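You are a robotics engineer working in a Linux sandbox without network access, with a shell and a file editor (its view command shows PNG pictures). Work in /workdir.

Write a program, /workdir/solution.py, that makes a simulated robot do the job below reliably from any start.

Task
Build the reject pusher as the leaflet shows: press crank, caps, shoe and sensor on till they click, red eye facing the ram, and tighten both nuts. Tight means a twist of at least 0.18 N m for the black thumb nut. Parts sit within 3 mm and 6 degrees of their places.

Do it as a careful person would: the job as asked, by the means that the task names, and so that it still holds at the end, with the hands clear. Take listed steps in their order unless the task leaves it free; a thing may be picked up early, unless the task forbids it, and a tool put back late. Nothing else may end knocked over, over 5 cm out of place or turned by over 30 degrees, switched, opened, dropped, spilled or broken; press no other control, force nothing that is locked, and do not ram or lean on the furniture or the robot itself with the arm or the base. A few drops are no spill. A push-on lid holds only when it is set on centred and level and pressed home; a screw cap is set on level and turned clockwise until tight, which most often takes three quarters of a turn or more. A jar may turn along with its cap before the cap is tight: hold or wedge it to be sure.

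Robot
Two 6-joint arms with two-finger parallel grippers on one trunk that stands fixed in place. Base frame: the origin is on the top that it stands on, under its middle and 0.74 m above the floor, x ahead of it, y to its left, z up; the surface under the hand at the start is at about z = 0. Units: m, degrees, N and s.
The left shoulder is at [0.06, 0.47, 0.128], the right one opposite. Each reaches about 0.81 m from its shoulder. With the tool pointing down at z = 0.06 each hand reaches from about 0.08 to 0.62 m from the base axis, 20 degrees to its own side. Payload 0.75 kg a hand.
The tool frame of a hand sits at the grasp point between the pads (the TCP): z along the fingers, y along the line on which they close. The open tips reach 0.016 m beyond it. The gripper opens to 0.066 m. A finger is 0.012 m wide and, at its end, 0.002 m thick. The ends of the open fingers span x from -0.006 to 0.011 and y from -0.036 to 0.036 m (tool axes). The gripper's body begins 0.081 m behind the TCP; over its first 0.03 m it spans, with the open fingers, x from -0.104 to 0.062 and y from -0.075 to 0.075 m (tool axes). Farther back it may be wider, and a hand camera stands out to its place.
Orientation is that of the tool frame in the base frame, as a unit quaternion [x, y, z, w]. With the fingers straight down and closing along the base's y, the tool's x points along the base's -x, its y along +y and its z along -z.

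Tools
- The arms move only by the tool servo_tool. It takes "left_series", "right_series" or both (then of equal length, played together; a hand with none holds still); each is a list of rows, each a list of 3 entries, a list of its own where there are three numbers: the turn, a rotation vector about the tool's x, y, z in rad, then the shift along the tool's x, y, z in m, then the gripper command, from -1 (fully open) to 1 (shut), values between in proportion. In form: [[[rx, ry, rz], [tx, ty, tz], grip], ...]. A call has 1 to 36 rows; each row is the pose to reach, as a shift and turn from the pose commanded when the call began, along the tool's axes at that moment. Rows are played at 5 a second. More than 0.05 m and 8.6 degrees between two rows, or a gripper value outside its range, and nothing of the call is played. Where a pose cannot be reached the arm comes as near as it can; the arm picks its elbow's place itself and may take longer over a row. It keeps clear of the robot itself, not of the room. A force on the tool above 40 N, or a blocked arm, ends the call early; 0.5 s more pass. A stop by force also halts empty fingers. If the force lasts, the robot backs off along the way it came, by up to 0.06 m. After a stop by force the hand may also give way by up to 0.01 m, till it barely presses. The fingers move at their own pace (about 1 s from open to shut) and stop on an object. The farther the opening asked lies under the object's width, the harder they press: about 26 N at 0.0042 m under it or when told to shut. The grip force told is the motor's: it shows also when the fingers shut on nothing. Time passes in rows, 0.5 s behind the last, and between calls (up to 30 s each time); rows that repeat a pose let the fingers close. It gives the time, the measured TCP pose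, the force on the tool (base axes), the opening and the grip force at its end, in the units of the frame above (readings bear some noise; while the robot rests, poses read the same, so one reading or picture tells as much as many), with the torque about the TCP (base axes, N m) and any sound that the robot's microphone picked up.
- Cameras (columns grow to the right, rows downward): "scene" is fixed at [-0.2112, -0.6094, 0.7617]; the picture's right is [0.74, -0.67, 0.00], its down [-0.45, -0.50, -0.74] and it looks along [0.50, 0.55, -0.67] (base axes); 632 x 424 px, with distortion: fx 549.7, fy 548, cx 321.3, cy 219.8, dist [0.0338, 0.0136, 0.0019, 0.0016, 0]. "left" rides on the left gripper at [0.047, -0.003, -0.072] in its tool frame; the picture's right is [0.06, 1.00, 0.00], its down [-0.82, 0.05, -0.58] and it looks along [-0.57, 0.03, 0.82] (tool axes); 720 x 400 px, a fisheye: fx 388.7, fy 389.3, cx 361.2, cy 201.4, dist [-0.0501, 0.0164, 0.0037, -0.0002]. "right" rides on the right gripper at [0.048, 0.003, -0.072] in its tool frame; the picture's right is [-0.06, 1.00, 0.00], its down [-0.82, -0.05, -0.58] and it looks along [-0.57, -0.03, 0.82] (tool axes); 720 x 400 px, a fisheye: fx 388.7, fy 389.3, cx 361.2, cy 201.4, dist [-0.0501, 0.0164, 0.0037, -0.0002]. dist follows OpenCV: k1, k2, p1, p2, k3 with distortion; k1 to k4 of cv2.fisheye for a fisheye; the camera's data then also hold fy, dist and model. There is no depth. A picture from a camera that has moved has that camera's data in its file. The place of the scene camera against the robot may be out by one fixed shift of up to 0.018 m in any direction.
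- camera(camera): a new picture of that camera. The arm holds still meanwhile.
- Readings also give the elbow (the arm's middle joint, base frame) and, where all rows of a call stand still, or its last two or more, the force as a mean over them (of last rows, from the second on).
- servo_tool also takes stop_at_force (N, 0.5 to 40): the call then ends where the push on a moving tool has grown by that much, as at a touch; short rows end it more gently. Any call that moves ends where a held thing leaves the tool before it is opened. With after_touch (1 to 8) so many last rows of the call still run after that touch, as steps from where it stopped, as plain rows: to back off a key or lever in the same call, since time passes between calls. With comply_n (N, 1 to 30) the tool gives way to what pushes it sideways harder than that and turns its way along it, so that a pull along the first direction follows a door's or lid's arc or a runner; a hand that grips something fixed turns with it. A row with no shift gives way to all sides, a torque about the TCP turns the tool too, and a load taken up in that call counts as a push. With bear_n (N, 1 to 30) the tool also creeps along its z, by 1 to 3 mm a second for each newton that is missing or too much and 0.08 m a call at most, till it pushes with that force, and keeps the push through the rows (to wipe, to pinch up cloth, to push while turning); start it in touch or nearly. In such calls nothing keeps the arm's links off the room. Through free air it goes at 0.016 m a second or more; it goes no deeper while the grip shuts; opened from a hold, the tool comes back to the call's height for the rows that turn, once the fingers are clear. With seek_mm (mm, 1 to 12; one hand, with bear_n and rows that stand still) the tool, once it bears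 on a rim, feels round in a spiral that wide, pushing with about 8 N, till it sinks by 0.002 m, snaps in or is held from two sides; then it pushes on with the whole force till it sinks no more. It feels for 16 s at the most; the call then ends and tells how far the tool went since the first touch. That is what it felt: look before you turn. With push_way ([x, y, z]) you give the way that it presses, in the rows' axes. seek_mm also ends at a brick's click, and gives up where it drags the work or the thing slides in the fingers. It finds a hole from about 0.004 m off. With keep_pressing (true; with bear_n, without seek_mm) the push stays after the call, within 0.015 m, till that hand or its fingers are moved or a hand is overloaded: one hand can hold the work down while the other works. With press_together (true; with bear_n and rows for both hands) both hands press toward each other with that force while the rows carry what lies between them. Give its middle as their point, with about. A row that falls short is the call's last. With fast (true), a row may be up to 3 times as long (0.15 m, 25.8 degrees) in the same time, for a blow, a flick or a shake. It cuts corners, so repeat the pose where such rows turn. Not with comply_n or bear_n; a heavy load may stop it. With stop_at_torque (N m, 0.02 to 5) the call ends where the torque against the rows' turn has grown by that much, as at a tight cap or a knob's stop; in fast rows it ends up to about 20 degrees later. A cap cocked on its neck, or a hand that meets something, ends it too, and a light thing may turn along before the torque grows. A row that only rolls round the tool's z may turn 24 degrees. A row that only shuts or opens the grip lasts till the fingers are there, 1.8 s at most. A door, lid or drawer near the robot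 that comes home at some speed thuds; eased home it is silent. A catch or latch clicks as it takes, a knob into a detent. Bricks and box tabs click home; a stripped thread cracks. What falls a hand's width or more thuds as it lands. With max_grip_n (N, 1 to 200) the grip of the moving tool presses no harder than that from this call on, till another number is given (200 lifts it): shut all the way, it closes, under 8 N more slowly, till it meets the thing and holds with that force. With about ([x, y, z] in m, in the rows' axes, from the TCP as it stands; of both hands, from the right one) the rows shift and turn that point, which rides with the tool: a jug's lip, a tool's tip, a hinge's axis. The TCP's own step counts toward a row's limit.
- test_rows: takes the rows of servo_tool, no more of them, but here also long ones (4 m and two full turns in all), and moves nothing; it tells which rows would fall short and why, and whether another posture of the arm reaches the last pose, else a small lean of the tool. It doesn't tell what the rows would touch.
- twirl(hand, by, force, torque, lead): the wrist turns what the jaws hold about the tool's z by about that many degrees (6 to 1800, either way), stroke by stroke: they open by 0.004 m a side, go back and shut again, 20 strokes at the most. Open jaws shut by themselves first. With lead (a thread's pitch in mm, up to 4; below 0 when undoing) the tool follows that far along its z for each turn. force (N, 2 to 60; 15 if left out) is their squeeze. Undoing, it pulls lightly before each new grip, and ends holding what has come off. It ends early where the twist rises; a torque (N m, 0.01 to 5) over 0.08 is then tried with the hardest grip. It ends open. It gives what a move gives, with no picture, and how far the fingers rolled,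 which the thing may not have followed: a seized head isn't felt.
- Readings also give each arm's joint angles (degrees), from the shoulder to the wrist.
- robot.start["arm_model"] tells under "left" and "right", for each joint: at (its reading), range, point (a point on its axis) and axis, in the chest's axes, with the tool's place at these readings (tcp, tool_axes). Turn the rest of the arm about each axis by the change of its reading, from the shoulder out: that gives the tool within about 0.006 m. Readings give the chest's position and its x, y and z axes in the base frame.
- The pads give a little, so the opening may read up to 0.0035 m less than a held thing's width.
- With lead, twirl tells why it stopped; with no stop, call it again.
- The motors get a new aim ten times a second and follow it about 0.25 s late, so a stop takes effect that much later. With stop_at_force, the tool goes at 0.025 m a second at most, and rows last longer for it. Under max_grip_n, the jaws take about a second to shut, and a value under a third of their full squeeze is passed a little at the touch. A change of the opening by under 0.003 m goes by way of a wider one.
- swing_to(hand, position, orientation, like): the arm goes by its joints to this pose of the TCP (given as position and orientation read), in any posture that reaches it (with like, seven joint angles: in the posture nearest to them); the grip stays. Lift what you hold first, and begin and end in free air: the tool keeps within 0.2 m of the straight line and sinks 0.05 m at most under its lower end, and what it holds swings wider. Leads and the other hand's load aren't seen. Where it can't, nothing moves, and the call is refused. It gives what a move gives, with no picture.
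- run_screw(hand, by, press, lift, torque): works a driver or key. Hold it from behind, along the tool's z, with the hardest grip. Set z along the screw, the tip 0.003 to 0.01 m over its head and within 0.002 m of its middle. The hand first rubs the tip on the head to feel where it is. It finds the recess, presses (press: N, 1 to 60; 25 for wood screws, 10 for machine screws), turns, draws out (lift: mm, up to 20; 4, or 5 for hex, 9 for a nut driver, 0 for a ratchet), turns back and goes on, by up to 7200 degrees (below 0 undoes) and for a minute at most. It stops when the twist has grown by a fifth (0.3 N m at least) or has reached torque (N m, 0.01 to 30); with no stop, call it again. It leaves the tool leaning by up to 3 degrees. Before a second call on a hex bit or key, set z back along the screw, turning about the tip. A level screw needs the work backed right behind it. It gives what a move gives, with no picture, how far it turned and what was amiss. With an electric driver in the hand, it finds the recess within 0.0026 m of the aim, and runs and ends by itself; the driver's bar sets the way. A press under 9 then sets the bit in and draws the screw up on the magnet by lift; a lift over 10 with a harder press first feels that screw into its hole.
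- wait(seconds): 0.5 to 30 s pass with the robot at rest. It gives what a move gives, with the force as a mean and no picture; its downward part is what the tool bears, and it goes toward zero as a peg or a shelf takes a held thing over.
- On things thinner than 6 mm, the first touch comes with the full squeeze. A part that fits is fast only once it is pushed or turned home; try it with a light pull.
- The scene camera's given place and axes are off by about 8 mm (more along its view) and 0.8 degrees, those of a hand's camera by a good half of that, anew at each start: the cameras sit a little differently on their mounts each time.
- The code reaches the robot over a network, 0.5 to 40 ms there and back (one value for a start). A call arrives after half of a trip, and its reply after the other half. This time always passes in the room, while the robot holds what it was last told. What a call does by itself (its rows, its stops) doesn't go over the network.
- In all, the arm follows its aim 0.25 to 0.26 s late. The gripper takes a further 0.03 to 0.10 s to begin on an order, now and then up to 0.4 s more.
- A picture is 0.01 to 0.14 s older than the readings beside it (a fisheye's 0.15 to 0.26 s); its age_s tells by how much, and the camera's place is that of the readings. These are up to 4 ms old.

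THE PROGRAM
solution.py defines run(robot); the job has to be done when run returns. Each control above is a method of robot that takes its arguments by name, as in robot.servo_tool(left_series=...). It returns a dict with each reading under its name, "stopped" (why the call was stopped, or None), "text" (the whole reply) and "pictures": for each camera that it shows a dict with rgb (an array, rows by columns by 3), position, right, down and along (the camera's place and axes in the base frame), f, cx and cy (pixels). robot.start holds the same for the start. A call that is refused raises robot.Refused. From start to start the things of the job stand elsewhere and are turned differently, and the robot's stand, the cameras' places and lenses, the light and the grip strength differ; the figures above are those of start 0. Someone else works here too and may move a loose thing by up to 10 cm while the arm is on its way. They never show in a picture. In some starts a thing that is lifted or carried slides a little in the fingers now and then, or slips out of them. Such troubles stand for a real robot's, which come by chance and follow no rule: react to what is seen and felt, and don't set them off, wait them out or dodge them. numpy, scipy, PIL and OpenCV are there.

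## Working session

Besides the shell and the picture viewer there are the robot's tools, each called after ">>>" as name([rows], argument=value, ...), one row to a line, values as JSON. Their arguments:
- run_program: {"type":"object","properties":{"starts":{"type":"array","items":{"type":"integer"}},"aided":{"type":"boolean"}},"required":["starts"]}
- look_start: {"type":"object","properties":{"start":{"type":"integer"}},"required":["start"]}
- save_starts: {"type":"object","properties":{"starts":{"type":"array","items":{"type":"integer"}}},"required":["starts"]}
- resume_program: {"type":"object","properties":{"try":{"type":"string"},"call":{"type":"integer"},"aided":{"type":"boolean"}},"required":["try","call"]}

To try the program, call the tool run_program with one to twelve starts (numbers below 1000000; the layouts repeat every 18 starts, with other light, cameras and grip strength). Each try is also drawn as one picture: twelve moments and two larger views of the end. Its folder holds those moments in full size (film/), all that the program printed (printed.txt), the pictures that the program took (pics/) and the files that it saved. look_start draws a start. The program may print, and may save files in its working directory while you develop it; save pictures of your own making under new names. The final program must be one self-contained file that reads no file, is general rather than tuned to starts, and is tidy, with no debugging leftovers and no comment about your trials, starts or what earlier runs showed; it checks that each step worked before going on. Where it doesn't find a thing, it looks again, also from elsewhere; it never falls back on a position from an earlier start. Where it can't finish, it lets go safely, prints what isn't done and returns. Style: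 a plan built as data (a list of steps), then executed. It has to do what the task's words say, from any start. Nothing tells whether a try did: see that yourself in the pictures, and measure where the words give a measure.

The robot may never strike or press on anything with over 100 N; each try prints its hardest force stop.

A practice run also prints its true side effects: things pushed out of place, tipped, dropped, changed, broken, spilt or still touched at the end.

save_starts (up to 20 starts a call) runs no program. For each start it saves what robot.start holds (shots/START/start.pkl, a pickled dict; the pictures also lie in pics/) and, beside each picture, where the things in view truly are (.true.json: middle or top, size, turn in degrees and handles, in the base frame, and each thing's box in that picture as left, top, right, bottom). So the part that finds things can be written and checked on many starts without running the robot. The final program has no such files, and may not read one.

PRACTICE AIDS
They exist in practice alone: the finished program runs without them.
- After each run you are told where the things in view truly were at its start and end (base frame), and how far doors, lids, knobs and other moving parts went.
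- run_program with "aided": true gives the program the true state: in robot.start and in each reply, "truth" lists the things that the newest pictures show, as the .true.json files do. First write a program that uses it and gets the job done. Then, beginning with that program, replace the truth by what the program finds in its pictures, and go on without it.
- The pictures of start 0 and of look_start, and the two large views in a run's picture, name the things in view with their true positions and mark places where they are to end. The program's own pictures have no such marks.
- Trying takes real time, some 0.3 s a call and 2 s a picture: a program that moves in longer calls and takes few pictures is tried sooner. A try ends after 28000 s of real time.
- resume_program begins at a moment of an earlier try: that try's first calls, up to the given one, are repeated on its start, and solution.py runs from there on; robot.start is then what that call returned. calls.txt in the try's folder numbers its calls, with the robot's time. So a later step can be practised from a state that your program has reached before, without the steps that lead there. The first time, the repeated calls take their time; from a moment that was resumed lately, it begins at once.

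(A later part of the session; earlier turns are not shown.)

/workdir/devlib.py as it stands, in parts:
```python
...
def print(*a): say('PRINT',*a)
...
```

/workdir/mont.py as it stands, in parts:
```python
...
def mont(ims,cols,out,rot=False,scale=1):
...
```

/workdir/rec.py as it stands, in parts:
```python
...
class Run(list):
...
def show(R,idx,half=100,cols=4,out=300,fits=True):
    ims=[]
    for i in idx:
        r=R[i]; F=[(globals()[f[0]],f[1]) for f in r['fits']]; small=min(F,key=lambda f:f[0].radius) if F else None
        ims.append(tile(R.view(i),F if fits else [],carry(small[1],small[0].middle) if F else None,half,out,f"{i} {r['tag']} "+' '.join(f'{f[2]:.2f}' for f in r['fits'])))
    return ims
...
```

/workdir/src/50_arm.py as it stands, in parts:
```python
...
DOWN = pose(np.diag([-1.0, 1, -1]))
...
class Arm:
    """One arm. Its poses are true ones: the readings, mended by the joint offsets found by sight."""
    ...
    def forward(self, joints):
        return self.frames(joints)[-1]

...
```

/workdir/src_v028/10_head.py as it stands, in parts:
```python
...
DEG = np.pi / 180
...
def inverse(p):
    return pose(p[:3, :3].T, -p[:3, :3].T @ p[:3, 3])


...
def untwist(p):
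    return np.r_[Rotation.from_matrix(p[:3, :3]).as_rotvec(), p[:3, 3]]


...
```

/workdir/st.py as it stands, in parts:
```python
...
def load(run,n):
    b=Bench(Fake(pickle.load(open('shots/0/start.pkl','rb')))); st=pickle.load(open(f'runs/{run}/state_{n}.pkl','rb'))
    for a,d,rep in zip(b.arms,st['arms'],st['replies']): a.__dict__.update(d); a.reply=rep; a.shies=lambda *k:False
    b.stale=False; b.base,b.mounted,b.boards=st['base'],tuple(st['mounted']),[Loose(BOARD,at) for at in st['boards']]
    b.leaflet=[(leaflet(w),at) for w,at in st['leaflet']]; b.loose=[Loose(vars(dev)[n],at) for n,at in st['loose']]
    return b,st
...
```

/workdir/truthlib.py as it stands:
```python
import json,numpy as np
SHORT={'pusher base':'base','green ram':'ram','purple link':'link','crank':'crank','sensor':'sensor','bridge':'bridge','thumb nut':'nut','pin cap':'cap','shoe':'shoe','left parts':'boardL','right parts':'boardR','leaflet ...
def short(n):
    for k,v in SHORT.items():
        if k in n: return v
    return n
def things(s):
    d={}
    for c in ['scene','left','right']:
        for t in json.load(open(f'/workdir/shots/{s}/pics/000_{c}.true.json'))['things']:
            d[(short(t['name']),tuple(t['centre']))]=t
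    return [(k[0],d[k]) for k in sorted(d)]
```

```bash
cd /workdir && cat src/10_head.py src/50_arm.py src/90_plan.py
```

```text
"""Builds the reject pusher as its leaflet shows.

The hand cameras find the base and the parts by fitting edge models of them. Each part is
picked up (stood up or passed to the other hand first where need be), lined up with its seat
by sight, pressed or screwed home, and checked. PLAN, near the end, lists the steps.
Lengths are in metres and angles in radians, except in the drawings of the parts (mm).
"""
import re
from collections import Counter
from dataclasses import dataclass, field, replace
from functools import cache, cached_property, lru_cache
from itertools import combinations, pairwise, product

import cv2
import numpy as np
from numpy.linalg import norm
from scipy.linalg import block_diag
from scipy.optimize import least_squares
from scipy.spatial.transform import Rotation

MM = 0.001
DEG = np.pi / 180
X, Y, Z = np.eye(3)


class Setback(Exception):
    """A step went wrong, and may be tried again."""


class Lost(Setback):
    """Something is not where it was last seen, so the table has to be looked over anew."""


# ---------------------------------------------------------------- poses (4 x 4 matrices)

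def pose(axes=np.eye(3), origin=(0, 0, 0)):
    result = np.eye(4)
    result[:3, :3], result[:3, 3] = axes, origin
    return result


def shift(vector):
    return pose(origin=vector)


def turn(vector):
    return pose(cv2.Rodrigues(np.asarray(vector, float))[0])


def inverse(p):
    return pose(p[:3, :3].T, -p[:3, :3].T @ p[:3, 3])


def carry(p, points):
    return np.asarray(points) @ p[:3, :3].T + p[:3, 3]


def twist(six):
    """The pose of a rotation vector followed by a position."""
    return shift(six[3:]) @ turn(six[:3])


def untwist(p):
    return np.r_[Rotation.from_matrix(p[:3, :3]).as_rotvec(), p[:3, 3]]


def unit(v):
    return v / (norm(v, axis=-1, keepdims=True) + 1e-12)


def turned(p, vector, about=None):
    """p turned about one of the outer frame's directions, through its origin or a given point."""
    about = p[:3, 3] if about is None else about
    return shift(about) @ turn(vector) @ shift(-about) @ p


def swing(a, b):
    """The shortest rotation vector that takes direction a to direction b."""
    axis = np.cross(a, b)
    return unit(axis) * np.arctan2(norm(axis), np.dot(a, b))


def between(a, b):
    """The angle between two directions."""
    return norm(swing(a, b)) if np.dot(unit(a), unit(b)) > -0.999 else np.pi


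def heading(v):
    return np.arctan2(v[1], v[0])


def wrap(angle):
    return (angle + np.pi) % (2 * np.pi) - np.pi


def ramp(value, zero, one):
    return np.clip((value - zero) / (one - zero), 0, 1)


# ---------------------------------------------------------------- the arms

OPEN = 0.066
DOWN = pose(np.diag([-1.0, 1, -1]))
ELBOW, FOREARM, WRIST = np.array([0.05955, 0, 0.3]), 0.3, 0.1997
JOINT_AXES = (Z, Y, Y, Z, Y, Z)
JOINT_LINKS = (0 * Z, ELBOW, FOREARM * Z, 0 * Z, 0 * Z, WRIST * Z)
JOINT_RANGES = np.array([[-150, -18, 42, -80, 12, -168], [150, 64, 152, 80, 121, 168]]) * DEG
STIFFNESS = np.array([160, 250, 320, 50, 100, 15])              # N m per radian
SLACK = np.array([0.15, 0.35, 0.48, 0.11, 0.25, 0.17]) * DEG    # how far friction holds a joint back
SAG = np.array([0, 0, 0.42, 0, 0, 0]) * DEG                     # how far weight pulls it
SHOULDER_SLACK, SHOULDER_SAG = 1.7 * DEG, 2.8 * DEG             # more of both for each metre of reach


class Arm:
    """One arm. Its poses are true ones: the readings, mended by the joint offsets found by sight."""

    def __init__(self, robot, side):
        self.robot, self.side = robot, side
        self.sign = 1 if side == 'left' else -1
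        self.shoulder = np.array([0.06, 0.47 * self.sign, 0.128])
        self.mount = pose(Rotation.from_euler('ZYZ', [176.56 * self.sign, 35.09, -90.03], True).as_matrix(),
                          [0.0475, -0.0028 * self.sign, -0.07205])
        self.offsets = np.zeros(6)
        self.slack, self.sag = SLACK.copy(), SAG.copy()
        self.grip = -1.0
        self.gains = np.ones(3)
        self.home = shift([0.34, 0.39 * self.sign, 0.25]) @ DOWN
        self.load = None  # the shape that the hand holds, and its pose in the tool frame
        self.clicked = False
        self.in_doubt = False  # whether the robot has altered what was commanded
        self.note(robot.start)
        self.command = self.joints

    def note(self, reply):
        self.reply = reply
        for sound in re.findall('snap|click|pop', reply['text'].partition('heard:')[2]):
            self.clicked = sound != 'pop'
        self.joints = self.solve(pose(Rotation.from_quat(self.reading('orientation')).as_matrix(),
                                      self.reading('position')))
        return reply

    def reading(self, name):
        return self.reply[f'{self.side}_{name}']

    def find_camera(self):
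        """Learns the camera's colour cast, and its place from where it shows the fingers."""
        view = View(self.picture(), self.mount)
        colours = view.rgb[(view.rgb.min(2) > 40) & (view.rgb.max(2) < 240)]
        self.gains = 1 / np.median(colours / colours.mean(1, keepdims=True), 0)
        guesses = [shift(self.mount[:3, 2] * depth * MM) for depth in range(-15, 16, 3)]
        found = hunt(fingers(round(self.gap / MM)), guesses, view, 45, leeway(0.35, 4), belief=pose())
        if found.score < 0.5:
            raise Setback(f'the {self.side} camera does not show the fingers clearly')
        self.mount = inverse(found.at) @ self.mount

    def frames(self, joints):
        """Each joint's frame, and last that of the tool."""
        frames = [shift(self.shoulder)]
        for axis, link, angle in zip(JOINT_AXES, JOINT_LINKS, joints):
            frames.append(frames[-1] @ turn(axis * angle) @ shift(link))
        return frames

    def forward(self, joints):
        return self.frames(joints)[-1]

    def solve(self, tool):
        wrist = tool[:3, 3] - tool[:3, 2] * WRIST - self.shoulder
        upper, kink = norm(ELBOW), np.arctan2(ELBOW[0], ELBOW[2])
        bend = np.arccos(np.clip((wrist @ wrist - upper ** 2 - FOREARM ** 2) / (2 * upper * FOREARM), -1, 1))
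        lean = (np.arctan2(norm(wrist[:2]), wrist[2])
                - np.arctan2(FOREARM * np.sin(bend), upper + FOREARM * np.cos(bend)))
        hand = turn(-Y * (lean + bend)) @ turn(-Z * heading(wrist)) @ tool
        return np.array([heading(wrist), lean - kink, bend + kink, heading(hand[:2, 2]),
                         np.arccos(np.clip(hand[2, 2], -1, 1)), np.arctan2(hand[2, 1], -hand[2, 0])])

    def nearest(self, tool):
        """The allowed joint angles that come nearest to a pose."""
        return np.clip(self.solve(tool), *JOINT_RANGES)

    def berth(self, tool):
        """How far the forearm stays from the mast between the shoulders."""
        foot, reach = self.shoulder[:2], (tool[:3, 3] - tool[:3, 2] * WRIST - self.shoulder)[:2]
        return norm(foot + reach * np.clip(-foot @ reach / (reach @ reach), 0, 1)) - 0.068

    def strain(self, tool):
        """How awkward a pose is for the arm; infinite where it is out of reach."""
        joints = self.solve(tool)
        spare = np.minimum(joints - JOINT_RANGES[0], JOINT_RANGES[1] - joints)
        if spare.min() < 0 or self.berth(tool) < 0.012:
            return np.inf
        return np.sum(ramp(spare, 15 * DEG, 0) ** 2) + 0.03 * joints[5] ** 2

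    def rates(self):
        """How the tool turns and shifts with each joint (6 x 6)."""
        *frames, tool = self.frames(self.joints + self.offsets)
        axes = np.array([frame[:3, :3] @ axis for frame, axis in zip(frames, JOINT_AXES)])
        return np.c_[axes, np.cross(axes, tool[:3, 3] - np.array(frames)[:, :3, 3])].T

    @property
    def tool(self):
        return self.forward(self.joints + self.offsets)

    def reset(self, tool):
        """Swings to a pose in free air, which leaves no doubt about what is commanded."""
        joints = self.solve(tool) - self.offsets
        self.command, self.in_doubt = joints + self.lead(joints, np.zeros(6)), False
        aim = self.forward(self.command)
        self.note(self.robot.swing_to(hand=self.side, position=aim[:3, 3].tolist(),
                                      orientation=Rotation.from_matrix(aim[:3, :3]).as_quat().tolist(),
                                      like=self.reading('joint angles')))

    def shies(self, tools, gap):
        """Whether the robot would refuse these poses, give or take a little, as too near its own stand."""
        places = np.array(tools)[:, :3, 3]
        inward = (self.shoulder - places) * [1, 1, 0]
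        if norm(inward, axis=1).min() > 0.22 and places[:, 0].min() > 0.08:
            return False
        back = inverse(self.forward(self.command))
        rows = [untwist(back @ self.forward(self.solve(shift((way - Z) * 4 * MM) @ tool) - self.offsets))
                for way, tool in zip(unit(inward), tools)]
        rows = rows[::-(len(rows) // 36 + 1)][::-1]
        try:
            verdict = self.robot.test_rows(**self.series(rows, grip_for(gap)))['text']
        except self.robot.Refused:
            return True
        return "robot's body" in verdict or 'no clear posture' in verdict

    def lead(self, joints, ways):
        """How far the command has to be ahead of joints that move these ways (-1 to 1 each)."""
        lead = ways * self.slack - self.sag
        reach = norm((self.frames(joints)[3][:3, 3] - self.shoulder)[:2])
        lead[1] += (ways[1] * SHOULDER_SLACK - SHOULDER_SAG) * reach
        return lead

    def series(self, rows, grip):
        return {f'{self.side}_series': [[row[:3], row[3:], grip] for row in np.round(rows, 7).tolist()]}

    def send(self, rows, command, **options):
        """Plays rows, each a turn and a shift, that end at these commanded joint angles."""
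        reply = self.note(self.robot.servo_tool(**self.series(rows, self.grip), **options))
        self.command = self.joints if reply['stopped'] else command
        short = 'out of reach' in reply['text']
        self.in_doubt |= short
        if reply['stopped'] or short and not np.allclose(rows, 0, atol=1e-6):
            raise Setback(reply['stopped'] or f'the {self.side} arm fell short')

    def play(self, commands):
        """Sends commanded joint angles as rows."""
        steps = [self.command]
        for command in commands:
            change = untwist(inverse(self.forward(steps[-1])) @ self.forward(command))
            count = int(max(norm(change[:3]) / (8 * DEG), norm(change[3:]) / 0.046)) + 1
            steps += list(np.linspace(steps[-1], command, count + 1)[1:])
        for first in range(1, len(steps), 36):
            back, batch = inverse(self.forward(self.command)), steps[first:first + 36]
            self.send([untwist(back @ self.forward(step)) for step in batch], batch[-1])

    def roll(self, by, **options):
        """Turns the last joint alone; clockwise as seen from above where the angle is positive."""
        angles = np.linspace(0, by, int(abs(by) / (22 * DEG)) + 2)
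        rows = [[0, 0, angle, 0, 0, 0] for angle in [*angles[1:], by]]
        self.send(rows, self.command + by * np.eye(6)[5], **options)

    def follow(self, path, free=True):
        """Moves through true joint angles. In free air, learns from where the joints come to rest."""
        before = self.joints
        ways, commands = np.zeros(6), []
        for joints in np.array(path) - self.offsets:
            ways = np.clip(ways + (joints - before) / (0.1 * SLACK), -1, 1)
            commands.append(joints + self.lead(joints, ways))
            before = joints
        self.play(commands + commands[-1:] * 2)
        if free and 'leant on' in self.reply['text']:
            raise Setback(f'the {self.side} arm touched something')
        if free and self.in_doubt:
            self.reset(self.forward(path[-1]))
        elif free:
            short = np.clip(before - self.joints, -0.5 * DEG, 0.5 * DEG) * (np.abs(ways) > 0.9)
            self.sag -= 0.12 * short
            self.slack = np.clip(self.slack + 0.08 * ways * short, 0.3 * SLACK, 2 * SLACK)

    def line(self, start, goal, pace):
        """Joint angles along a straight line that starts and ends gently."""
        change = untwist(inverse(start) @ goal)
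        count = int(1.5 * max(norm(change[:3]) / (6 * DEG), norm(change[3:]) / pace)) + 1
        return [self.nearest(start @ twist(change * share)) for share in eased(count)]

    def glide(self, goal, pace=0.012, free=True):
        self.follow(self.line(self.tool, goal, pace), free)

    def settle(self, goal, within, points=(PAD,)):
        """Moves to a pose and mends it till these points of the tool are about that near their places.

        Each move ends a little off by chance, so less is asked each time. Tells whether it got there.
        """
        for count in range(9):
            miss = norm((carry(goal, points) - carry(self.tool, points)) * [1, 1, 0.6], axis=1).max()
            askew = norm(untwist(inverse(goal) @ self.tool)[:3])
            if max(miss / within, askew / DEG) < 1 + 0.2 * count:
                return True
            if count > 1 and miss > 5 * MM:
                break
            self.glide(goal)
        return False

    def lower(self, goal):
        """Goes down toward a pose till something clicks, in steps so short that it only rests on what it meets."""
        self.clicked, stalls = False, 0
        while stalls < 2 and not self.clicked and (height := self.tool[2, 3]) > goal[2, 3] + 0.6 * MM:
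            self.glide(shift(Z * max(height - goal[2, 3] - 3 * MM, 0)) @ goal, 2 * MM, free=False)
            stalls = stalls + 1 if height - self.tool[2, 3] < 1 * MM else 0

    def push(self, force):
        """Bears straight down with about that force on what the tool already touches."""
        rates = self.rates()
        ways = np.clip(np.linalg.solve(rates, np.r_[0 * Z, -Z]) * 5, -1, 1) * (force > 0)
        full = self.joints + self.lead(self.joints, ways) + rates[3:].T @ (-force * Z) / STIFFNESS
        self.play(list(np.linspace(self.command, full, 4)[1:]) + [full] * 2)

    def press(self):
        """Bears down harder and harder till something clicks, and eases off again."""
        for force in (12, 18, 18, 24):
            self.push(force)
            if self.clicked:
                break
        self.push(3)

    @property
    def gap(self):
        return self.reading('gripper_width')

    def set_fingers(self, gap):
        self.grip = grip_for(gap)
        self.play([self.command] * 2)

    def release(self, gap):
        """Stops bearing down, so that the hand does not sink, and opens the fingers."""
        self.push(0)
        self.set_fingers(gap)

    def sweep(self, stops):
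        """Joint angles from each set to the next, starting and ending gently."""
        path = []
        for start, goal in pairwise(stops):
            change = untwist(inverse(self.forward(start)) @ self.forward(goal))
            rows = max(norm(change[3:]) / 0.04, norm(change[:3]) / (8 * DEG), np.abs(goal - start).max() / (12 * DEG))
            path += [start + (goal - start) * share for share in eased(int(1.5 * rows + 0.99))]
        return path or stops[-1:]

    @property
    def carried(self):
        """The load as a list of solids."""
        return [(self.load[0], self.tool @ self.load[1])] if self.load else []

    def picture(self):
        return self.robot.camera(camera=self.side)['pictures'][self.side]

    def look(self):
        view = View(self.picture(), self.tool @ self.mount, self.gains)
        view.block(hand(self.tool, self.gap)[:2])
        return view


def grip_for(gap):
    return float(np.clip(1 - 2 * gap / OPEN, -1, 1))


def hand(tool, gap):
    """The solids of a hand at a pose and an opening."""
    gap = round(gap / MM)
    return [(fingers(gap), tool), (knuckles(gap), tool), (PALM, tool)]


def eased(count):
    shares = np.arange(1, count + 1) / count
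    return shares * shares * (3 - 2 * shares)


# ---------------------------------------------------------------- the steps

def get_ready(bench, _part, _tried):
    for arm in bench.arms:
        arm.find_camera()
        arm.reset(arm.home)
    bench.survey(calibrate=True)


def press_on(bench, part, tried):
    move = fetch(bench, part, tried)
    arm = move.arm
    put_on(bench, part, move)
    if not arm.clicked:
        arm.press()
    if not arm.clicked:
        raise Setback('it did not click')
    let_go(arm)
    confirm(bench, part, arm)
    if not arm.clicked:
        bench.loose.append(Loose(part.shape, bench.base @ part.seat))
        raise Setback('it popped loose')


def lay_on(bench, part, tried):
    move = fetch(bench, part, tried)
    put_on(bench, part, move)
    let_go(move.arm)
    confirm(bench, part, move.arm)


def lay_in_slide(bench, part, tried):
    move = fetch(bench, part, tried)
    put_on(bench, part, move)
    let_go(move.arm)
    confirm(bench, part, centre_ram(bench))


def lay_on_pins(bench, part, tried):
    centre_ram(bench)
    lay_on(bench, part, tried)


def screw_on(bench, part, tried):
    if part is bench.threaded:
        arm = bench.nearest_arm((bench.base @ part.seat)[:3, 3])
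    else:
        move = fetch(bench, part, tried)
        put_on(bench, part, move)
        arm, bench.threaded, bench.free_run = move.arm, part, FREE_RUN
    screw_down(bench, part, arm)
    confirm(bench, part, arm)
    bench.threaded = None


PLAN = [
    (get_ready, 'survey'),
    (press_on, 'sensor'),
    (press_on, 'crank'),
    (lay_in_slide, 'ram'),
    (lay_on, 'bridge'),
    (screw_on, 'first nut'),
    (screw_on, 'second nut'),
    (lay_on_pins, 'link'),
    (press_on, 'crank cap'),
    (press_on, 'ram cap'),
    (press_on, 'shoe'),
]
TRIES = 6


def attempt(robot, bench, action, name):
    """Does a step, again after each setback. Tells whether it got done."""
    part, tried = PARTS.get(name), []
    for count in range(TRIES):
        bench.retries = count
        try:
            if count:
                free_hands(bench)
            if part and bench.stale:
                bench.survey()
            unload(bench)
            action(bench, part, tried)
        except (Setback, robot.Refused) as setback:
            print(f'{name}: {setback}')
            bench.stale |= isinstance(setback, Lost)
        else:
            bench.mounted += (name,) if part else ()
            return True
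    return False


def stand_clear(robot, bench, troubled):
    """Leaves both hands empty and away from the work."""
    for count in range(3):
        try:
            if troubled or count:
                free_hands(bench)
            unload(bench)
            for arm in bench.arms:
                bench.park(arm)
            return
        except (Setback, robot.Refused) as setback:
            print(f'standing clear: {setback}')


def run(robot):
    bench, steps = Bench(robot), list(PLAN)
    while steps and attempt(robot, bench, *steps[0]):
        steps.pop(0)
    stand_clear(robot, bench, troubled=bool(steps))
    if steps:
        print('Not done:', ', '.join(name for _, name in steps))
```

```bash
cd /workdir && cat rec.py | head -40; python3 rec.py 031_start69 150 157 2>&1 | cut -c1-250 | head -20; python3 rec.py 031_start69 176 182 2>&1 | cut -c1-250 | head; python3 rec.py 031_start69 195 201 2>&1 | cut -c1-250 | head
```

```text
from dev import *
import os
class Run(list):
    def __init__(s,name):
        s.dir=glob.glob(f'/workdir/runs/{name}')[0]; list.__init__(s,pickle.load(open(s.dir+'/log.pkl','rb')))
        s.files=sorted([f for f in glob.glob(s.dir+'/pics/*.png') if not os.path.basename(f).startswith('000')],key=lambda f:int(os.path.basename(f).split('_')[0]))
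    def view(s,i):
        r=s[i]; f=s.files[len(s.files)-len(s)+i]
        v=View({**r['pic'],'rgb':cv2.imread(f)[:,:,::-1]},r['place'],r['gains']); v.block(hand(r['tool'],r['gap'])[:2]); return v
def solids(L): return [(globals()[n],at) for n,at in L]
def tile(v,items,centre,half,out=300,text='',gain=1.1,others=()):
    c=np.clip(v.project(centre),half,v.size-half) if centre is not None else v.size/2
    im=draw(v,items,out/2/half,(c[0]-half,c[1]-half,c[0]+half,c[1]+half),gain,others)[::-1,::-1].copy()
    cv2.putText(im,text,(2,12),0,.45,(0,0,255),1); return im
def show(R,idx,half=100,cols=4,out=300,fits=True):
    ims=[]
    for i in idx:
        r=R[i]; F=[(globals()[f[0]],f[1]) for f in r['fits']]; small=min(F,key=lambda f:f[0].radius) if F else None
        ims.append(tile(R.view(i),F if fits else [],carry(small[1],small[0].middle) if F else None,half,out,f"{i} {r['tag']} "+' '.join(f'{f[2]:.2f}' for f in r['fits'])))
    return ims
if __name__=='__main__':
    R=Run(sys.argv[1])
    if len(sys.argv)==2: print([(i,r['tag']) for i,r in enumerate(R)])
    else:
        a=[eval(a) for a in sys.argv[3:]]; mont(show(R,eval(sys.argv[2]),*a),a[1] if len(a)>1 else 4,'/workdir/v/a.png')
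Traceback (most recent call last):
  File "/workdir/rec.py", line 25, in <module>
    a=[eval(a) for a in sys.argv[3:]]; mont(show(R,eval(sys.argv[2]),*a),a[1] if len(a)>1 else 4,'/workdir/v/a.png')
                                            ~~~~^^^^^^^^^^^^^^^^^^^^^^^^
  File "/workdir/rec.py", line 17, in show
    for i in idx:
             ^^^
TypeError: 'int' object is not iterable
Traceback (most recent call last):
  File "/workdir/rec.py", line 25, in <module>
    a=[eval(a) for a in sys.argv[3:]]; mont(show(R,eval(sys.argv[2]),*a),a[1] if len(a)>1 else 4,'/workdir/v/a.png')
                                            ~~~~^^^^^^^^^^^^^^^^^^^^^^^^
  File "/workdir/rec.py", line 17, in show
    for i in idx:
             ^^^
TypeError: 'int' object is not iterable
Traceback (most recent call last):
  File "/workdir/rec.py", line 25, in <module>
    a=[eval(a) for a in sys.argv[3:]]; mont(show(R,eval(sys.argv[2]),*a),a[1] if len(a)>1 else 4,'/workdir/v/a.png')
                                            ~~~~^^^^^^^^^^^^^^^^^^^^^^^^
  File "/workdir/rec.py", line 17, in show
    for i in idx:
             ^^^
TypeError: 'int' object is not iterable
```

```bash
cd /workdir && cat devlib.py | head -120; ls runs/031_start69 | head -40; cat tr.py | head -40
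```

```text
# ---- dev helpers
import pickle, time, sys, traceback
cv2.setNumThreads(1); import resource
LOG=open('log.txt','w'); REC=[]; DEV={'calls':0,'t':0,'truth':{}}
np.set_printoptions(precision=1,suppress=True,linewidth=220)
def say(*a,**k): LOG.write(f"[{DEV['calls']}|{DEV['t']:.0f}s|p{len(REC)-1}] "+' '.join(map(str,a))+'\n'); LOG.flush()
def print(*a): say('PRINT',*a)
def extra(r): return [l[:150] for l in r['text'].split('\n') if l and not l.startswith(('left_','right_','chest','time_s','hardest press','stops so far','head pan')) and 'joints allow' not in l]
def six(T): return untwist(T)*np.r_[[1/DEG]*3,[1000]*3]
MOT=[]
def save(): pickle.dump(REC,open('log.pkl','wb')); pickle.dump(MOT,open('mot.pkl','wb'))
def sname(sh): return next((k for k,v in globals().items() if v is sh),'BASE' if sh.paint=='plate' else '?')
def hook(owner,name,after=None,before=None):
    f=getattr(owner,name) if owner else globals()[name]
    def g(*a,**k):
        def safe(h,*a,**k):
            try: h and h(*a,**k)
            except Exception: say('HOOK',traceback.format_exc()[-200:])
        safe(before,*a,**k)
        r=f(*a,**k)
        safe(after,r,*a,**k)
        return r
    g.__name__=name
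    setattr(owner,name,g) if owner else globals().__setitem__(name,g)
class Spy:
    def __init__(s,r): s.r=r; s.start=r.start; s.Refused=r.Refused
    def __getattr__(s,n):
        def f(**k):
            DEV['calls']+=1; r=getattr(s.r,n)(**k); DEV['t']=r.get('time_s') or DEV['t']
            if n=='camera': DEV['pic']=(DEV['calls'],k['camera'],{a:b for a,b in r['pictures'][k['camera']].items() if a!='rgb'},r.get('truth'))
            elif n!='test_rows' and extra(r): say('  ~',*set(extra(r)))
            return r
        return f
def _look(v,a):
    c,side,pic,truth=DEV['pic']; v.idx=len(REC)
    tag=[f.name for f in traceback.extract_stack() if f.name in('look_round','survey','inspect','pick_up','set_down','put_on','confirm','centre_ram','screw_down')]
    REC.append(dict(call=c,side=side,pic=pic,truth=truth,gains=a.gains,place=v.place,tool=a.tool,gap=a.gap,joints=a.joints,tag=tag[-1] if tag else '',fits=[]))
hook(Arm,'look',_look)
def _pre(a,path,free=True): DEV['aim']=(np.array(path[-1])-a.offsets,free,len(path))
hook(Arm,'follow',None,_pre)
def _play0(a,commands,**k): DEV['before']=(a.joints,a.command,DEV['t'])
def _play(r,a,commands,**k):
    MOT.append(dict(call=DEV['calls'],side=a.side,q0=DEV['before'][0],c0=DEV['before'][1],dt=DEV['t']-DEV['before'][2],cmds=np.array(commands),q=a.joints,aim=DEV.pop('aim',None),slack=a.slack.copy(),sag=a.sag.copy(),F=a.reading('wrist_force'),T=a.reading('torque'),load=a.load and sname(a.load[0]),who=[f.name for f in traceback.extract_stack() if f.name!='g'][-5:-1]))
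hook(Arm,'play',_play,_play0)
def solids(o): return [(sname(s),at) for s,at in o]
def _meas(f,b,a,part):
    for r in REC[-2:]: r['fits'].append((sname(part.shape),r['fits'][0][1]@f.at,f.score,None,[]))
    say('  SEAT',part.name,f'score {f.score:.2f} n{f.count}',six(inverse(part.seat)@f.at),'clicked',a.clicked)
hook(Bench,'measure',_meas)
def _refit(f,shape,at,view,firm,span,others=(),**k):
    REC[view.idx]['fits'].append((sname(shape),f.at,f.score,at,solids(others))); say('    refit',sname(shape),f'{f.score:.2f} n{f.count}',six(inverse(at)@f.at))
hook(None,'refit',_refit)
def _ident(f,shape,foot,views,span,others=(),yaw=0,rests=None):
    if sys._getframe(3).f_code.co_name=='search': return
    for v in views: REC[v.idx]['fits'].append((sname(shape),f.at,f.score,None,solids(others)))
    if views: REC[views[-1].idx]['ident']=(sname(shape),foot,[v.idx for v in views],solids(others),yaw)
    say('  identify',sname(shape),f'{f.score:.2f} marks {marked(shape,f.at,views):.2f} tilt {between(f.at[:3,2],Z)/DEG:.0f} yaw {heading(f.at[:3,0])/DEG:.0f}',carry(f.at,shape.middle)*1000,f'foot {carry(f.at,shape.points)[:,2].min()*1000:.1f}',len(views))
hook(None,'identify',_ident)
def _cal(r,b,shots):
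    for a,j,v in shots: REC[v.idx]['place']=v.place; REC[v.idx]['tool']=v.place@inverse(a.mount)
    say('cal',*[a.offsets/DEG for a in b.arms],six(b.base)[2:5])
hook(Bench,'calibrate',_cal)
hook(Bench,'take_stock',lambda r,b,v: say('stock',*[f'{sname(i.shape)}{(carry(i.at,i.shape.middle)*1000).round().astype(int)}' for i in b.loose],len(b.boards),'boards; base',six(b.base)[2:5]))
hook(None,'pick_up',lambda r,b,i,m: say('  held',six(m.arm.load[1]@m.grip.at),'gap',m.arm.gap,m.arm.reading('gripper_force')),
     lambda b,i,m: say(' pick',m.arm.side,f'w{m.grip.width*1000:.0f} open{m.opening*1000:.0f} lean{between(m.grip.at[:3,2],-Z)/DEG:.0f} cost{m.grip.cost:.1f}','q',m.arm.solve(i.at@m.grip.at)/DEG,'->','seat' if m.seat is not None else m.target[:3,3]*1000,m.arm.solve(m.target@m.grip.at)/DEG))
hook(Arm,'lower',lambda r,a,g: say('  lowered; left',(a.tool[:3,3]-g[:3,3])*1000,'F',a.reading('wrist_force')),lambda a,g: say('  lower from',(a.tool[:3,3]-g[:3,3])*1000))
hook(Arm,'push',lambda r,a,F: F and say('  push',F,f'z {a.tool[2,3]*1000:.1f}',a.reading('wrist_force')))
hook(Arm,'roll',lambda r,a,by,**k: a.grip>.9 and say('    roll',f'{by/DEG:.0f} to {a.joints[5]/DEG:.0f}',a.tool[:3,3]*1000,a.reading('wrist_force'),a.reading('torque')[2],a.gap))
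hook(Arm,'settle',lambda r,a,g,w,*k: r or say('    UNSETTLED',six(inverse(g)@a.tool)))
def _state(robot,bench,action,name):
    say('STEP',name,f'cpu {time.process_time():.0f} rss {resource.getrusage(0).ru_maxrss>>10}',time.strftime('%H:%M:%S')); save()
    st=dict(arms=[{k:v for k,v in a.__dict__.items() if k not in('robot','reply','load')} for a in bench.arms],base=bench.base,mounted=bench.mounted,boards=[i.at for i in bench.boards],
            leaflet=[(s.most[1]*2000,at) for s,at in bench.leaflet],loose=[(sname(i.shape),i.at) for i in bench.loose],name=name,replies=[{k:v for k,v in a.reply.items() if k not in('pictures','truth')} for a in bench.arms])
    pickle.dump(st,open(f"state_{DEV['calls']}.pkl",'wb'))
hook(None,'attempt',None,_state)
hook(None,'free_hands',None,lambda b:(say('free_hands'),save()))
RESUME=None
def _init(r,b,robot):
    if RESUME:
        st=pickle.loads(bytes.fromhex(RESUME))
        for a,d,rep in zip(b.arms,st['arms'],st['replies']): a.__dict__.update(d); a.reply=rep
        b.stale=False; b.base,b.mounted,b.boards=st['base'],tuple(st['mounted']),[Loose(BOARD,at) for at in st['boards']]
        b.leaflet=[(leaflet(w),at) for w,at in st['leaflet']]; b.loose=[Loose(globals()[n],at) for n,at in st['loose']]
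        del PLAN[:[s[1] for s in PLAN].index(st['name'])]
hook(Bench,'__init__',_init)
_run=run
def run(robot):
    try: _run(Spy(robot))
    except Exception: say('CRASH',traceback.format_exc()[-900:])
    say('END',f'cpu {time.process_time():.0f}'); save()
hook(Arm,'shies',lambda r,a,t,g: r and DEV.__setitem__('shy',DEV.get('shy',0)+1))
hook(None,'ways_to_take',lambda r,*a: DEV.get('shy') and say('  shied',DEV.pop('shy'),'left',len(r)))
calls.txt
film
film.png
log.pkl
log.txt
mot.pkl
pics
printed.txt
solution.py
state_0.pkl
state_1025.pkl
state_1069.pkl
state_1106.pkl
state_204.pkl
state_402.pkl
state_487.pkl
state_530.pkl
state_71.pkl
state_828.pkl
state_965.pkl
# identify results against truth
from rec import *
from truthlib import short
for d in sorted(glob.glob('runs/'+sys.argv[1])):
    R=pickle.load(open(d+'/log.pkl','rb')); out=[]
    for i,r in enumerate(R):
        if 'ident' in r and r['fits'][0][0] in sys.argv[2].split(','):
            n,at,sc=r['fits'][0][:3]; m=carry(at,globals()[n].middle)
            T=[t for q in R[i-2:i+1] for t in q['truth'] if n.lower() in t['name'] and 'board' not in t['name']]
            t=min(T,key=lambda t:norm(t['centre']-m)) if T else None
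            out.append(f"p{i} {n[:3]} {sc:.2f} t{between(at[:3,2],Z)/DEG:.0f}/"+(f"{t.get('tilt')} e{norm(t['centre']-m)*1000:.0f}" if t else '-'))
    print(d[5:],' | '.join(out))
```

```bash
cd /workdir && cat > /tmp/pp.py <<'E'
import sys; sys.path.insert(0,'/workdir')
from rec import *
M=pickle.load(open('runs/031_start69/mot.pkl','rb'))
a=Arm.__new__(Arm); a.shoulder=np.array([.06,.47,.128])
np.set_printoptions(precision=1,suppress=True,linewidth=200)
for m in M:
    if 148<=m['call']<=157 or 176<=m['call']<=181 or 195<=m['call']<=200:
        T=a.forward(m['q']); print(m['call'],m['who'][-3:],T[:3,3]*1000,untwist(inverse(DOWN)@T)[:3]/DEG,m['F'],m['T'],round(m['dt'],1))
R=Run('031_start69'); print([(i,R[i]['call'],R[i]['tag'],R[i]['gap']) for i in range(36,53)])
mont(show(R,[37,38,39,40,41,46,47,50],110,4,350),4,'/workdir/v/a.png')
E
python3 /tmp/pp.py; grep -n "sensor" src/35_parts.py src/30_models.py; sed -n 1,99p src/35_parts.py
```

```text
148 ['glide', 'follow', 'safe'] [302.3   4.3  63.2] [ -1.4   1.  174.7] [10.1, -20.4, 0.1] [0.39, 0.12, 0.03] 1.4
149 ['glide', 'follow', 'safe'] [301.9   4.8  60.4] [ -0.9   1.4 174.6] [-2.1, 3.2, 2.4] [0.03, -0.07, -0.08] 1.5
150 ['glide', 'follow', 'safe'] [302.    4.6  58.3] [ -1.    1.  174.6] [2.3, -7.0, 6.5] [0.39, 0.09, -0.01] 1.5
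151 ['glide', 'follow', 'safe'] [302.1   4.4  55.7] [ -1.    0.9 174.6] [2.2, -6.4, 5.4] [0.33, 0.1, -0.01] 1.6
152 ['glide', 'follow', 'safe'] [302.    4.5  53.2] [ -0.9   0.9 174.6] [-1.5, -0.8, 4.6] [0.33, 0.08, 0.01] 1.5
153 ['glide', 'follow', 'safe'] [302.1   4.1  51.5] [ -1.    0.7 174.6] [2.2, -6.9, 7.9] [0.45, 0.07, 0.03] 1.5
154 ['let_go', 'set_fingers', 'safe'] [302.4   5.   50.2] [ -1.2   1.  174.3] [2.8, -3.7, 4.9] [0.24, 0.21, 0.03] 1.2
155 ['glide', 'follow', 'safe'] [303.5   6.7  99.1] [ -1.2   0.9 173.9] [-0.3, 0.5, -8.5] [-0.37, -0.22, 0.01] 2.3
156 ['let_go', 'set_fingers', 'safe'] [303.7   6.6  99.8] [ -1.4   0.9 173.7] [3.2, -3.9, -4.7] [-0.17, -0.04, -0.02] 1.3
157 ['go', 'follow', 'safe'] [302.8  29.8 102.3] [  6.4 -13.2  54.3] [3.8, -4.1, 4.3] [0.34, 0.27, 0.03] 6.2
176 ['glide', 'follow', 'safe'] [305.6   1.   72.7] [-2.3 -0.3 83.7] [1.5, -4.0, 6.2] [0.45, 0.1, 0.02] 1.5
178 ['glide', 'follow', 'safe'] [305.2  -0.4  53.4] [-2.1 -0.  84. ] [1.8, -3.6, 5.1] [0.42, 0.11, 0.04] 1.6
179 ['pick_up', 'set_fingers', 'safe'] [304.8  -0.2  52.1] [-2.1 -0.  84.2] [2.8, -5.6, 7.9] [0.36, 0.22, 0.07] 1.4
180 ['glide', 'follow', 'safe'] [305.7  -0.7  77. ] [-2.1 -0.  84. ] [-1.9, 3.1, -7.9] [-0.39, -0.19, -0.01] 1.5
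195 ['glide', 'follow', 'safe'] [305.4   0.2  56.2] [-2.  -0.4 84.4] [9.4, -16.9, -0.4] [0.23, 0.19, -0.01] 1.5
196 ['glide', 'follow', 'safe'] [305.    0.3  53.9] [-2.  -0.4 84.4] [2.8, -4.6, 5.1] [0.39, 0.11, 0.0] 1.6
197 ['glide', 'follow', 'safe'] [305.    0.1  52.3] [-2.  -0.6 84.5] [3.7, -4.6, 8.3] [0.52, 0.35, -0.02] 1.3
198 ['let_go', 'set_fingers', 'safe'] [304.1  -0.1  51. ] [-2.3 -0.4 84.5] [-0.5, 4.3, 2.2] [-0.13, 0.02, -0.04] 1.1
199 ['glide', 'follow', 'safe'] [303.4   1.2  99.7] [-2.3 -0.3 84.2] [-1.1, 0.1, -8.5] [-0.36, -0.2, 0.0] 2.3
200 ['let_go', 'set_fingers', 'safe'] [303.3   0.5 101.6] [-2.1 -0.5 84.2] [2.8, -6.9, -4.4] [-0.11, 0.0, -0.04] 1.6
[(36, 131, 'pick_up', 0.04), (37, 138, 'pick_up', 0.0188), (38, 141, 'put_on', 0.0188), (39, 147, 'put_on', 0.0188), (40, 158, 'confirm', 0.0658), (41, 160, 'confirm', 0.0658), (42, 168, 'inspect', 0.0658), (43, 170, 'inspect', 0.0658), (44, 172, 'inspect', 0.0658), (45, 174, 'pick_up', 0.0658), (46, 177, 'pick_up', 0.0347), (47, 181, 'pick_up', 0.0129), (48, 183, 'put_on', 0.0129), (49, 189, 'put_on', 0.0129), (50, 191, 'put_on', 0.0129), (51, 202, 'confirm', 0.0661), (52, 204, 'confirm', 0.0661)]
src/35_parts.py:62:    Part('sensor', SENSOR, seat(-19.9, 41.15, 18), 8.2 * MM,
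# ---------------------------------------------------------------- the parts and their seats

PAD = np.array([3.5, 0, 12]) * MM  # the point of the tool that takes hold, near the fingertips
ALL_ROUND = range(0, 360, 15)
LEANS = [0] + [side * lean for lean in (15, 30, 37, 45, 53, 60, 75, 90) for side in (-1, 1)]


@dataclass
class Pinch:
    """A place to take a part: a point (mm), the headings of the hand (degrees) and the width (mm)."""
    point: tuple
    headings: tuple
    width: float
    spare: bool = False     # good only for moving the part to a better spot
    top: tuple = (0, 0, 1)  # the side that the hand comes from


@dataclass(eq=False)
class Grip:
    at: np.ndarray  # the tool in the part's frame
    width: float
    spare: bool
    cost: float


@dataclass(eq=False)
class Part:
    name: str
    shape: Shape
    seat: np.ndarray              # its pose on the base when mounted
    entry: float                  # how far above the seat it first meets its pins or walls
    pinches: tuple
    twins: tuple = (0,)           # the turns (degrees) that leave it the same
    holes: tuple = ((0, 0, 0),)   # its points that have to be lined up (mm)
    turns: bool = False           # whether it is held on its axis, to be turned
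    topple: float = 20 * DEG      # the tilt from which it safely settles when let go

    @cached_property
    def stands(self):
        """The sides that may be up when it is set down, the most upright first."""
        return sorted((up for up in self.shape.rests if not 0.01 < abs(up[2]) < 0.95), key=lambda up: -up[2])

    @cached_property
    def grips(self):
        grips = []
        for rank, pinch in enumerate(self.pinches):
            at = shift(np.array(pinch.point) * MM) @ turn(swing(Z + 1e-9 * X, pinch.top))
            for way, lean, short in product(pinch.headings, LEANS, (0, 2.5)):
                pad = PAD * [bool(lean) or not self.turns, 1, 1] + Z * short * MM
                grips.append(Grip(at @ turn(Z * way * DEG) @ turn(Y * lean * DEG) @ DOWN @ shift(-pad),
                                  pinch.width * MM, pinch.spare or abs(lean) > (0 if self.turns else 30),
                                  0.3 * short + 0.25 * rank))
        return grips


def seat(x, y, z, yaw=0.0):
    return shift(np.array([x, y, z]) * MM) @ turn(Z * yaw * DEG)


ALONG, ACROSS = (0, 180), (90, 270)
PARTS = {part.name: part for part in (
    Part('sensor', SENSOR, seat(-19.9, 41.15, 18), 8.2 * MM,
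         (Pinch((0, 0, 22), ALONG, 14.5), Pinch((0, 0, 22), ACROSS, 20),
          Pinch((0, 0, 12), ALONG, 14.5, True, -Z), Pinch((0, 0, 12), ACROSS, 20, True, -Z),
          Pinch((0, 1, 16), ALONG, 32, True, Y), Pinch((0, -1, 16), ALONG, 32, True, -Y)),
         holes=((-10, 0, 0), (10, 0, 0)), topple=8 * DEG),
    Part('crank', CRANK, seat(-75, 0, 36), 11.2 * MM,
         (Pinch((0, 0, 6.5), ALL_ROUND, 60), Pinch((0, 18, 19), ALL_ROUND[::2], 8, spare=True),
          Pinch((0, 0, 5.5), ALL_ROUND[::2], 60, True, -Z))),
    Part('ram', RAM, seat(57.95, 0, 28), 20.5 * MM,
         (Pinch((-30, 0, 10), ALONG, 24), Pinch((0, 0, 10), ALONG, 24, spare=True),
          Pinch((35, 0, 10), ALONG, 24, spare=True), Pinch((54.1, 0, 29), ACROSS, 10, spare=True),
          Pinch((-55, 0, 29), ACROSS, 8, spare=True)), holes=((-55, 0, 0), (10, 0, 0))),
    Part('bridge', BRIDGE, seat(62.45, 0, 48.5), 18.1 * MM,
         (Pinch((0, 0, 6.5), ACROSS, 30), Pinch((0, -25, 6.5), ACROSS, 30, spare=True),
          Pinch((0, 25, 6.5), ACROSS, 30, spare=True), Pinch((8, 0, 5), ACROSS, 10, True, X),
          Pinch((-8, 0, 5), ACROSS, 10, True, -X)), ALONG, ((0, -31, 0), (0, 31, 0)), topple=55 * DEG),
    *[Part(name, NUT, seat(62.45, y, 58.4), 8.2 * MM,
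           (Pinch((0, 0, 9), ALL_ROUND, 25.5), Pinch((0, 0, 7.5), ALL_ROUND[::2], 25.5, True, -Z)), ALL_ROUND[::2],
           turns=True, topple=15 * DEG)
      for name, y in (('first nut', 31.05), ('second nut', -31.05))],
    Part('link', LINK, seat(-36.03, 9, 48, -13), 16 * MM,
         (Pinch((0, 0, 5), ALONG, 18), Pinch((0, 5, 4), ALONG, 8, True, Y), Pinch((0, -5, 4), ALONG, 8, True, -Y)),
         ALONG, ((-40, 0, 0), (40, 0, 0)), topple=55 * DEG),
    *[Part(name, CAP, seat(x, y, 56.5), 7.5 * MM,
           (Pinch((0, 0, 8), ALL_ROUND, 18), Pinch((0, 0, 5), ALL_ROUND[::2], 18, True, -Z)), ALL_ROUND)
      for name, x, y in (('crank cap', -75, 18), ('ram cap', 2.95, 0))],
    Part('shoe', SHOE, seat(119.05, 0, 48), 16 * MM,
         (Pinch((-7, 0, 11), ALONG, 52), Pinch((-5.5, 0, 11), ACROSS, 27, spare=True)), holes=((-7, 0, 0),)))}
RAM_PIN = replace(PARTS['ram'], pinches=PARTS['ram'].pinches[-1:])


@cache
def built(names):
    """The base with these parts on it, as one shape."""
    return Shape(*BASE.prisms, *[prism.moved(PARTS[name].seat) for name in names for prism in PARTS[name].shape.prisms],
                 spacing=2.5)
```

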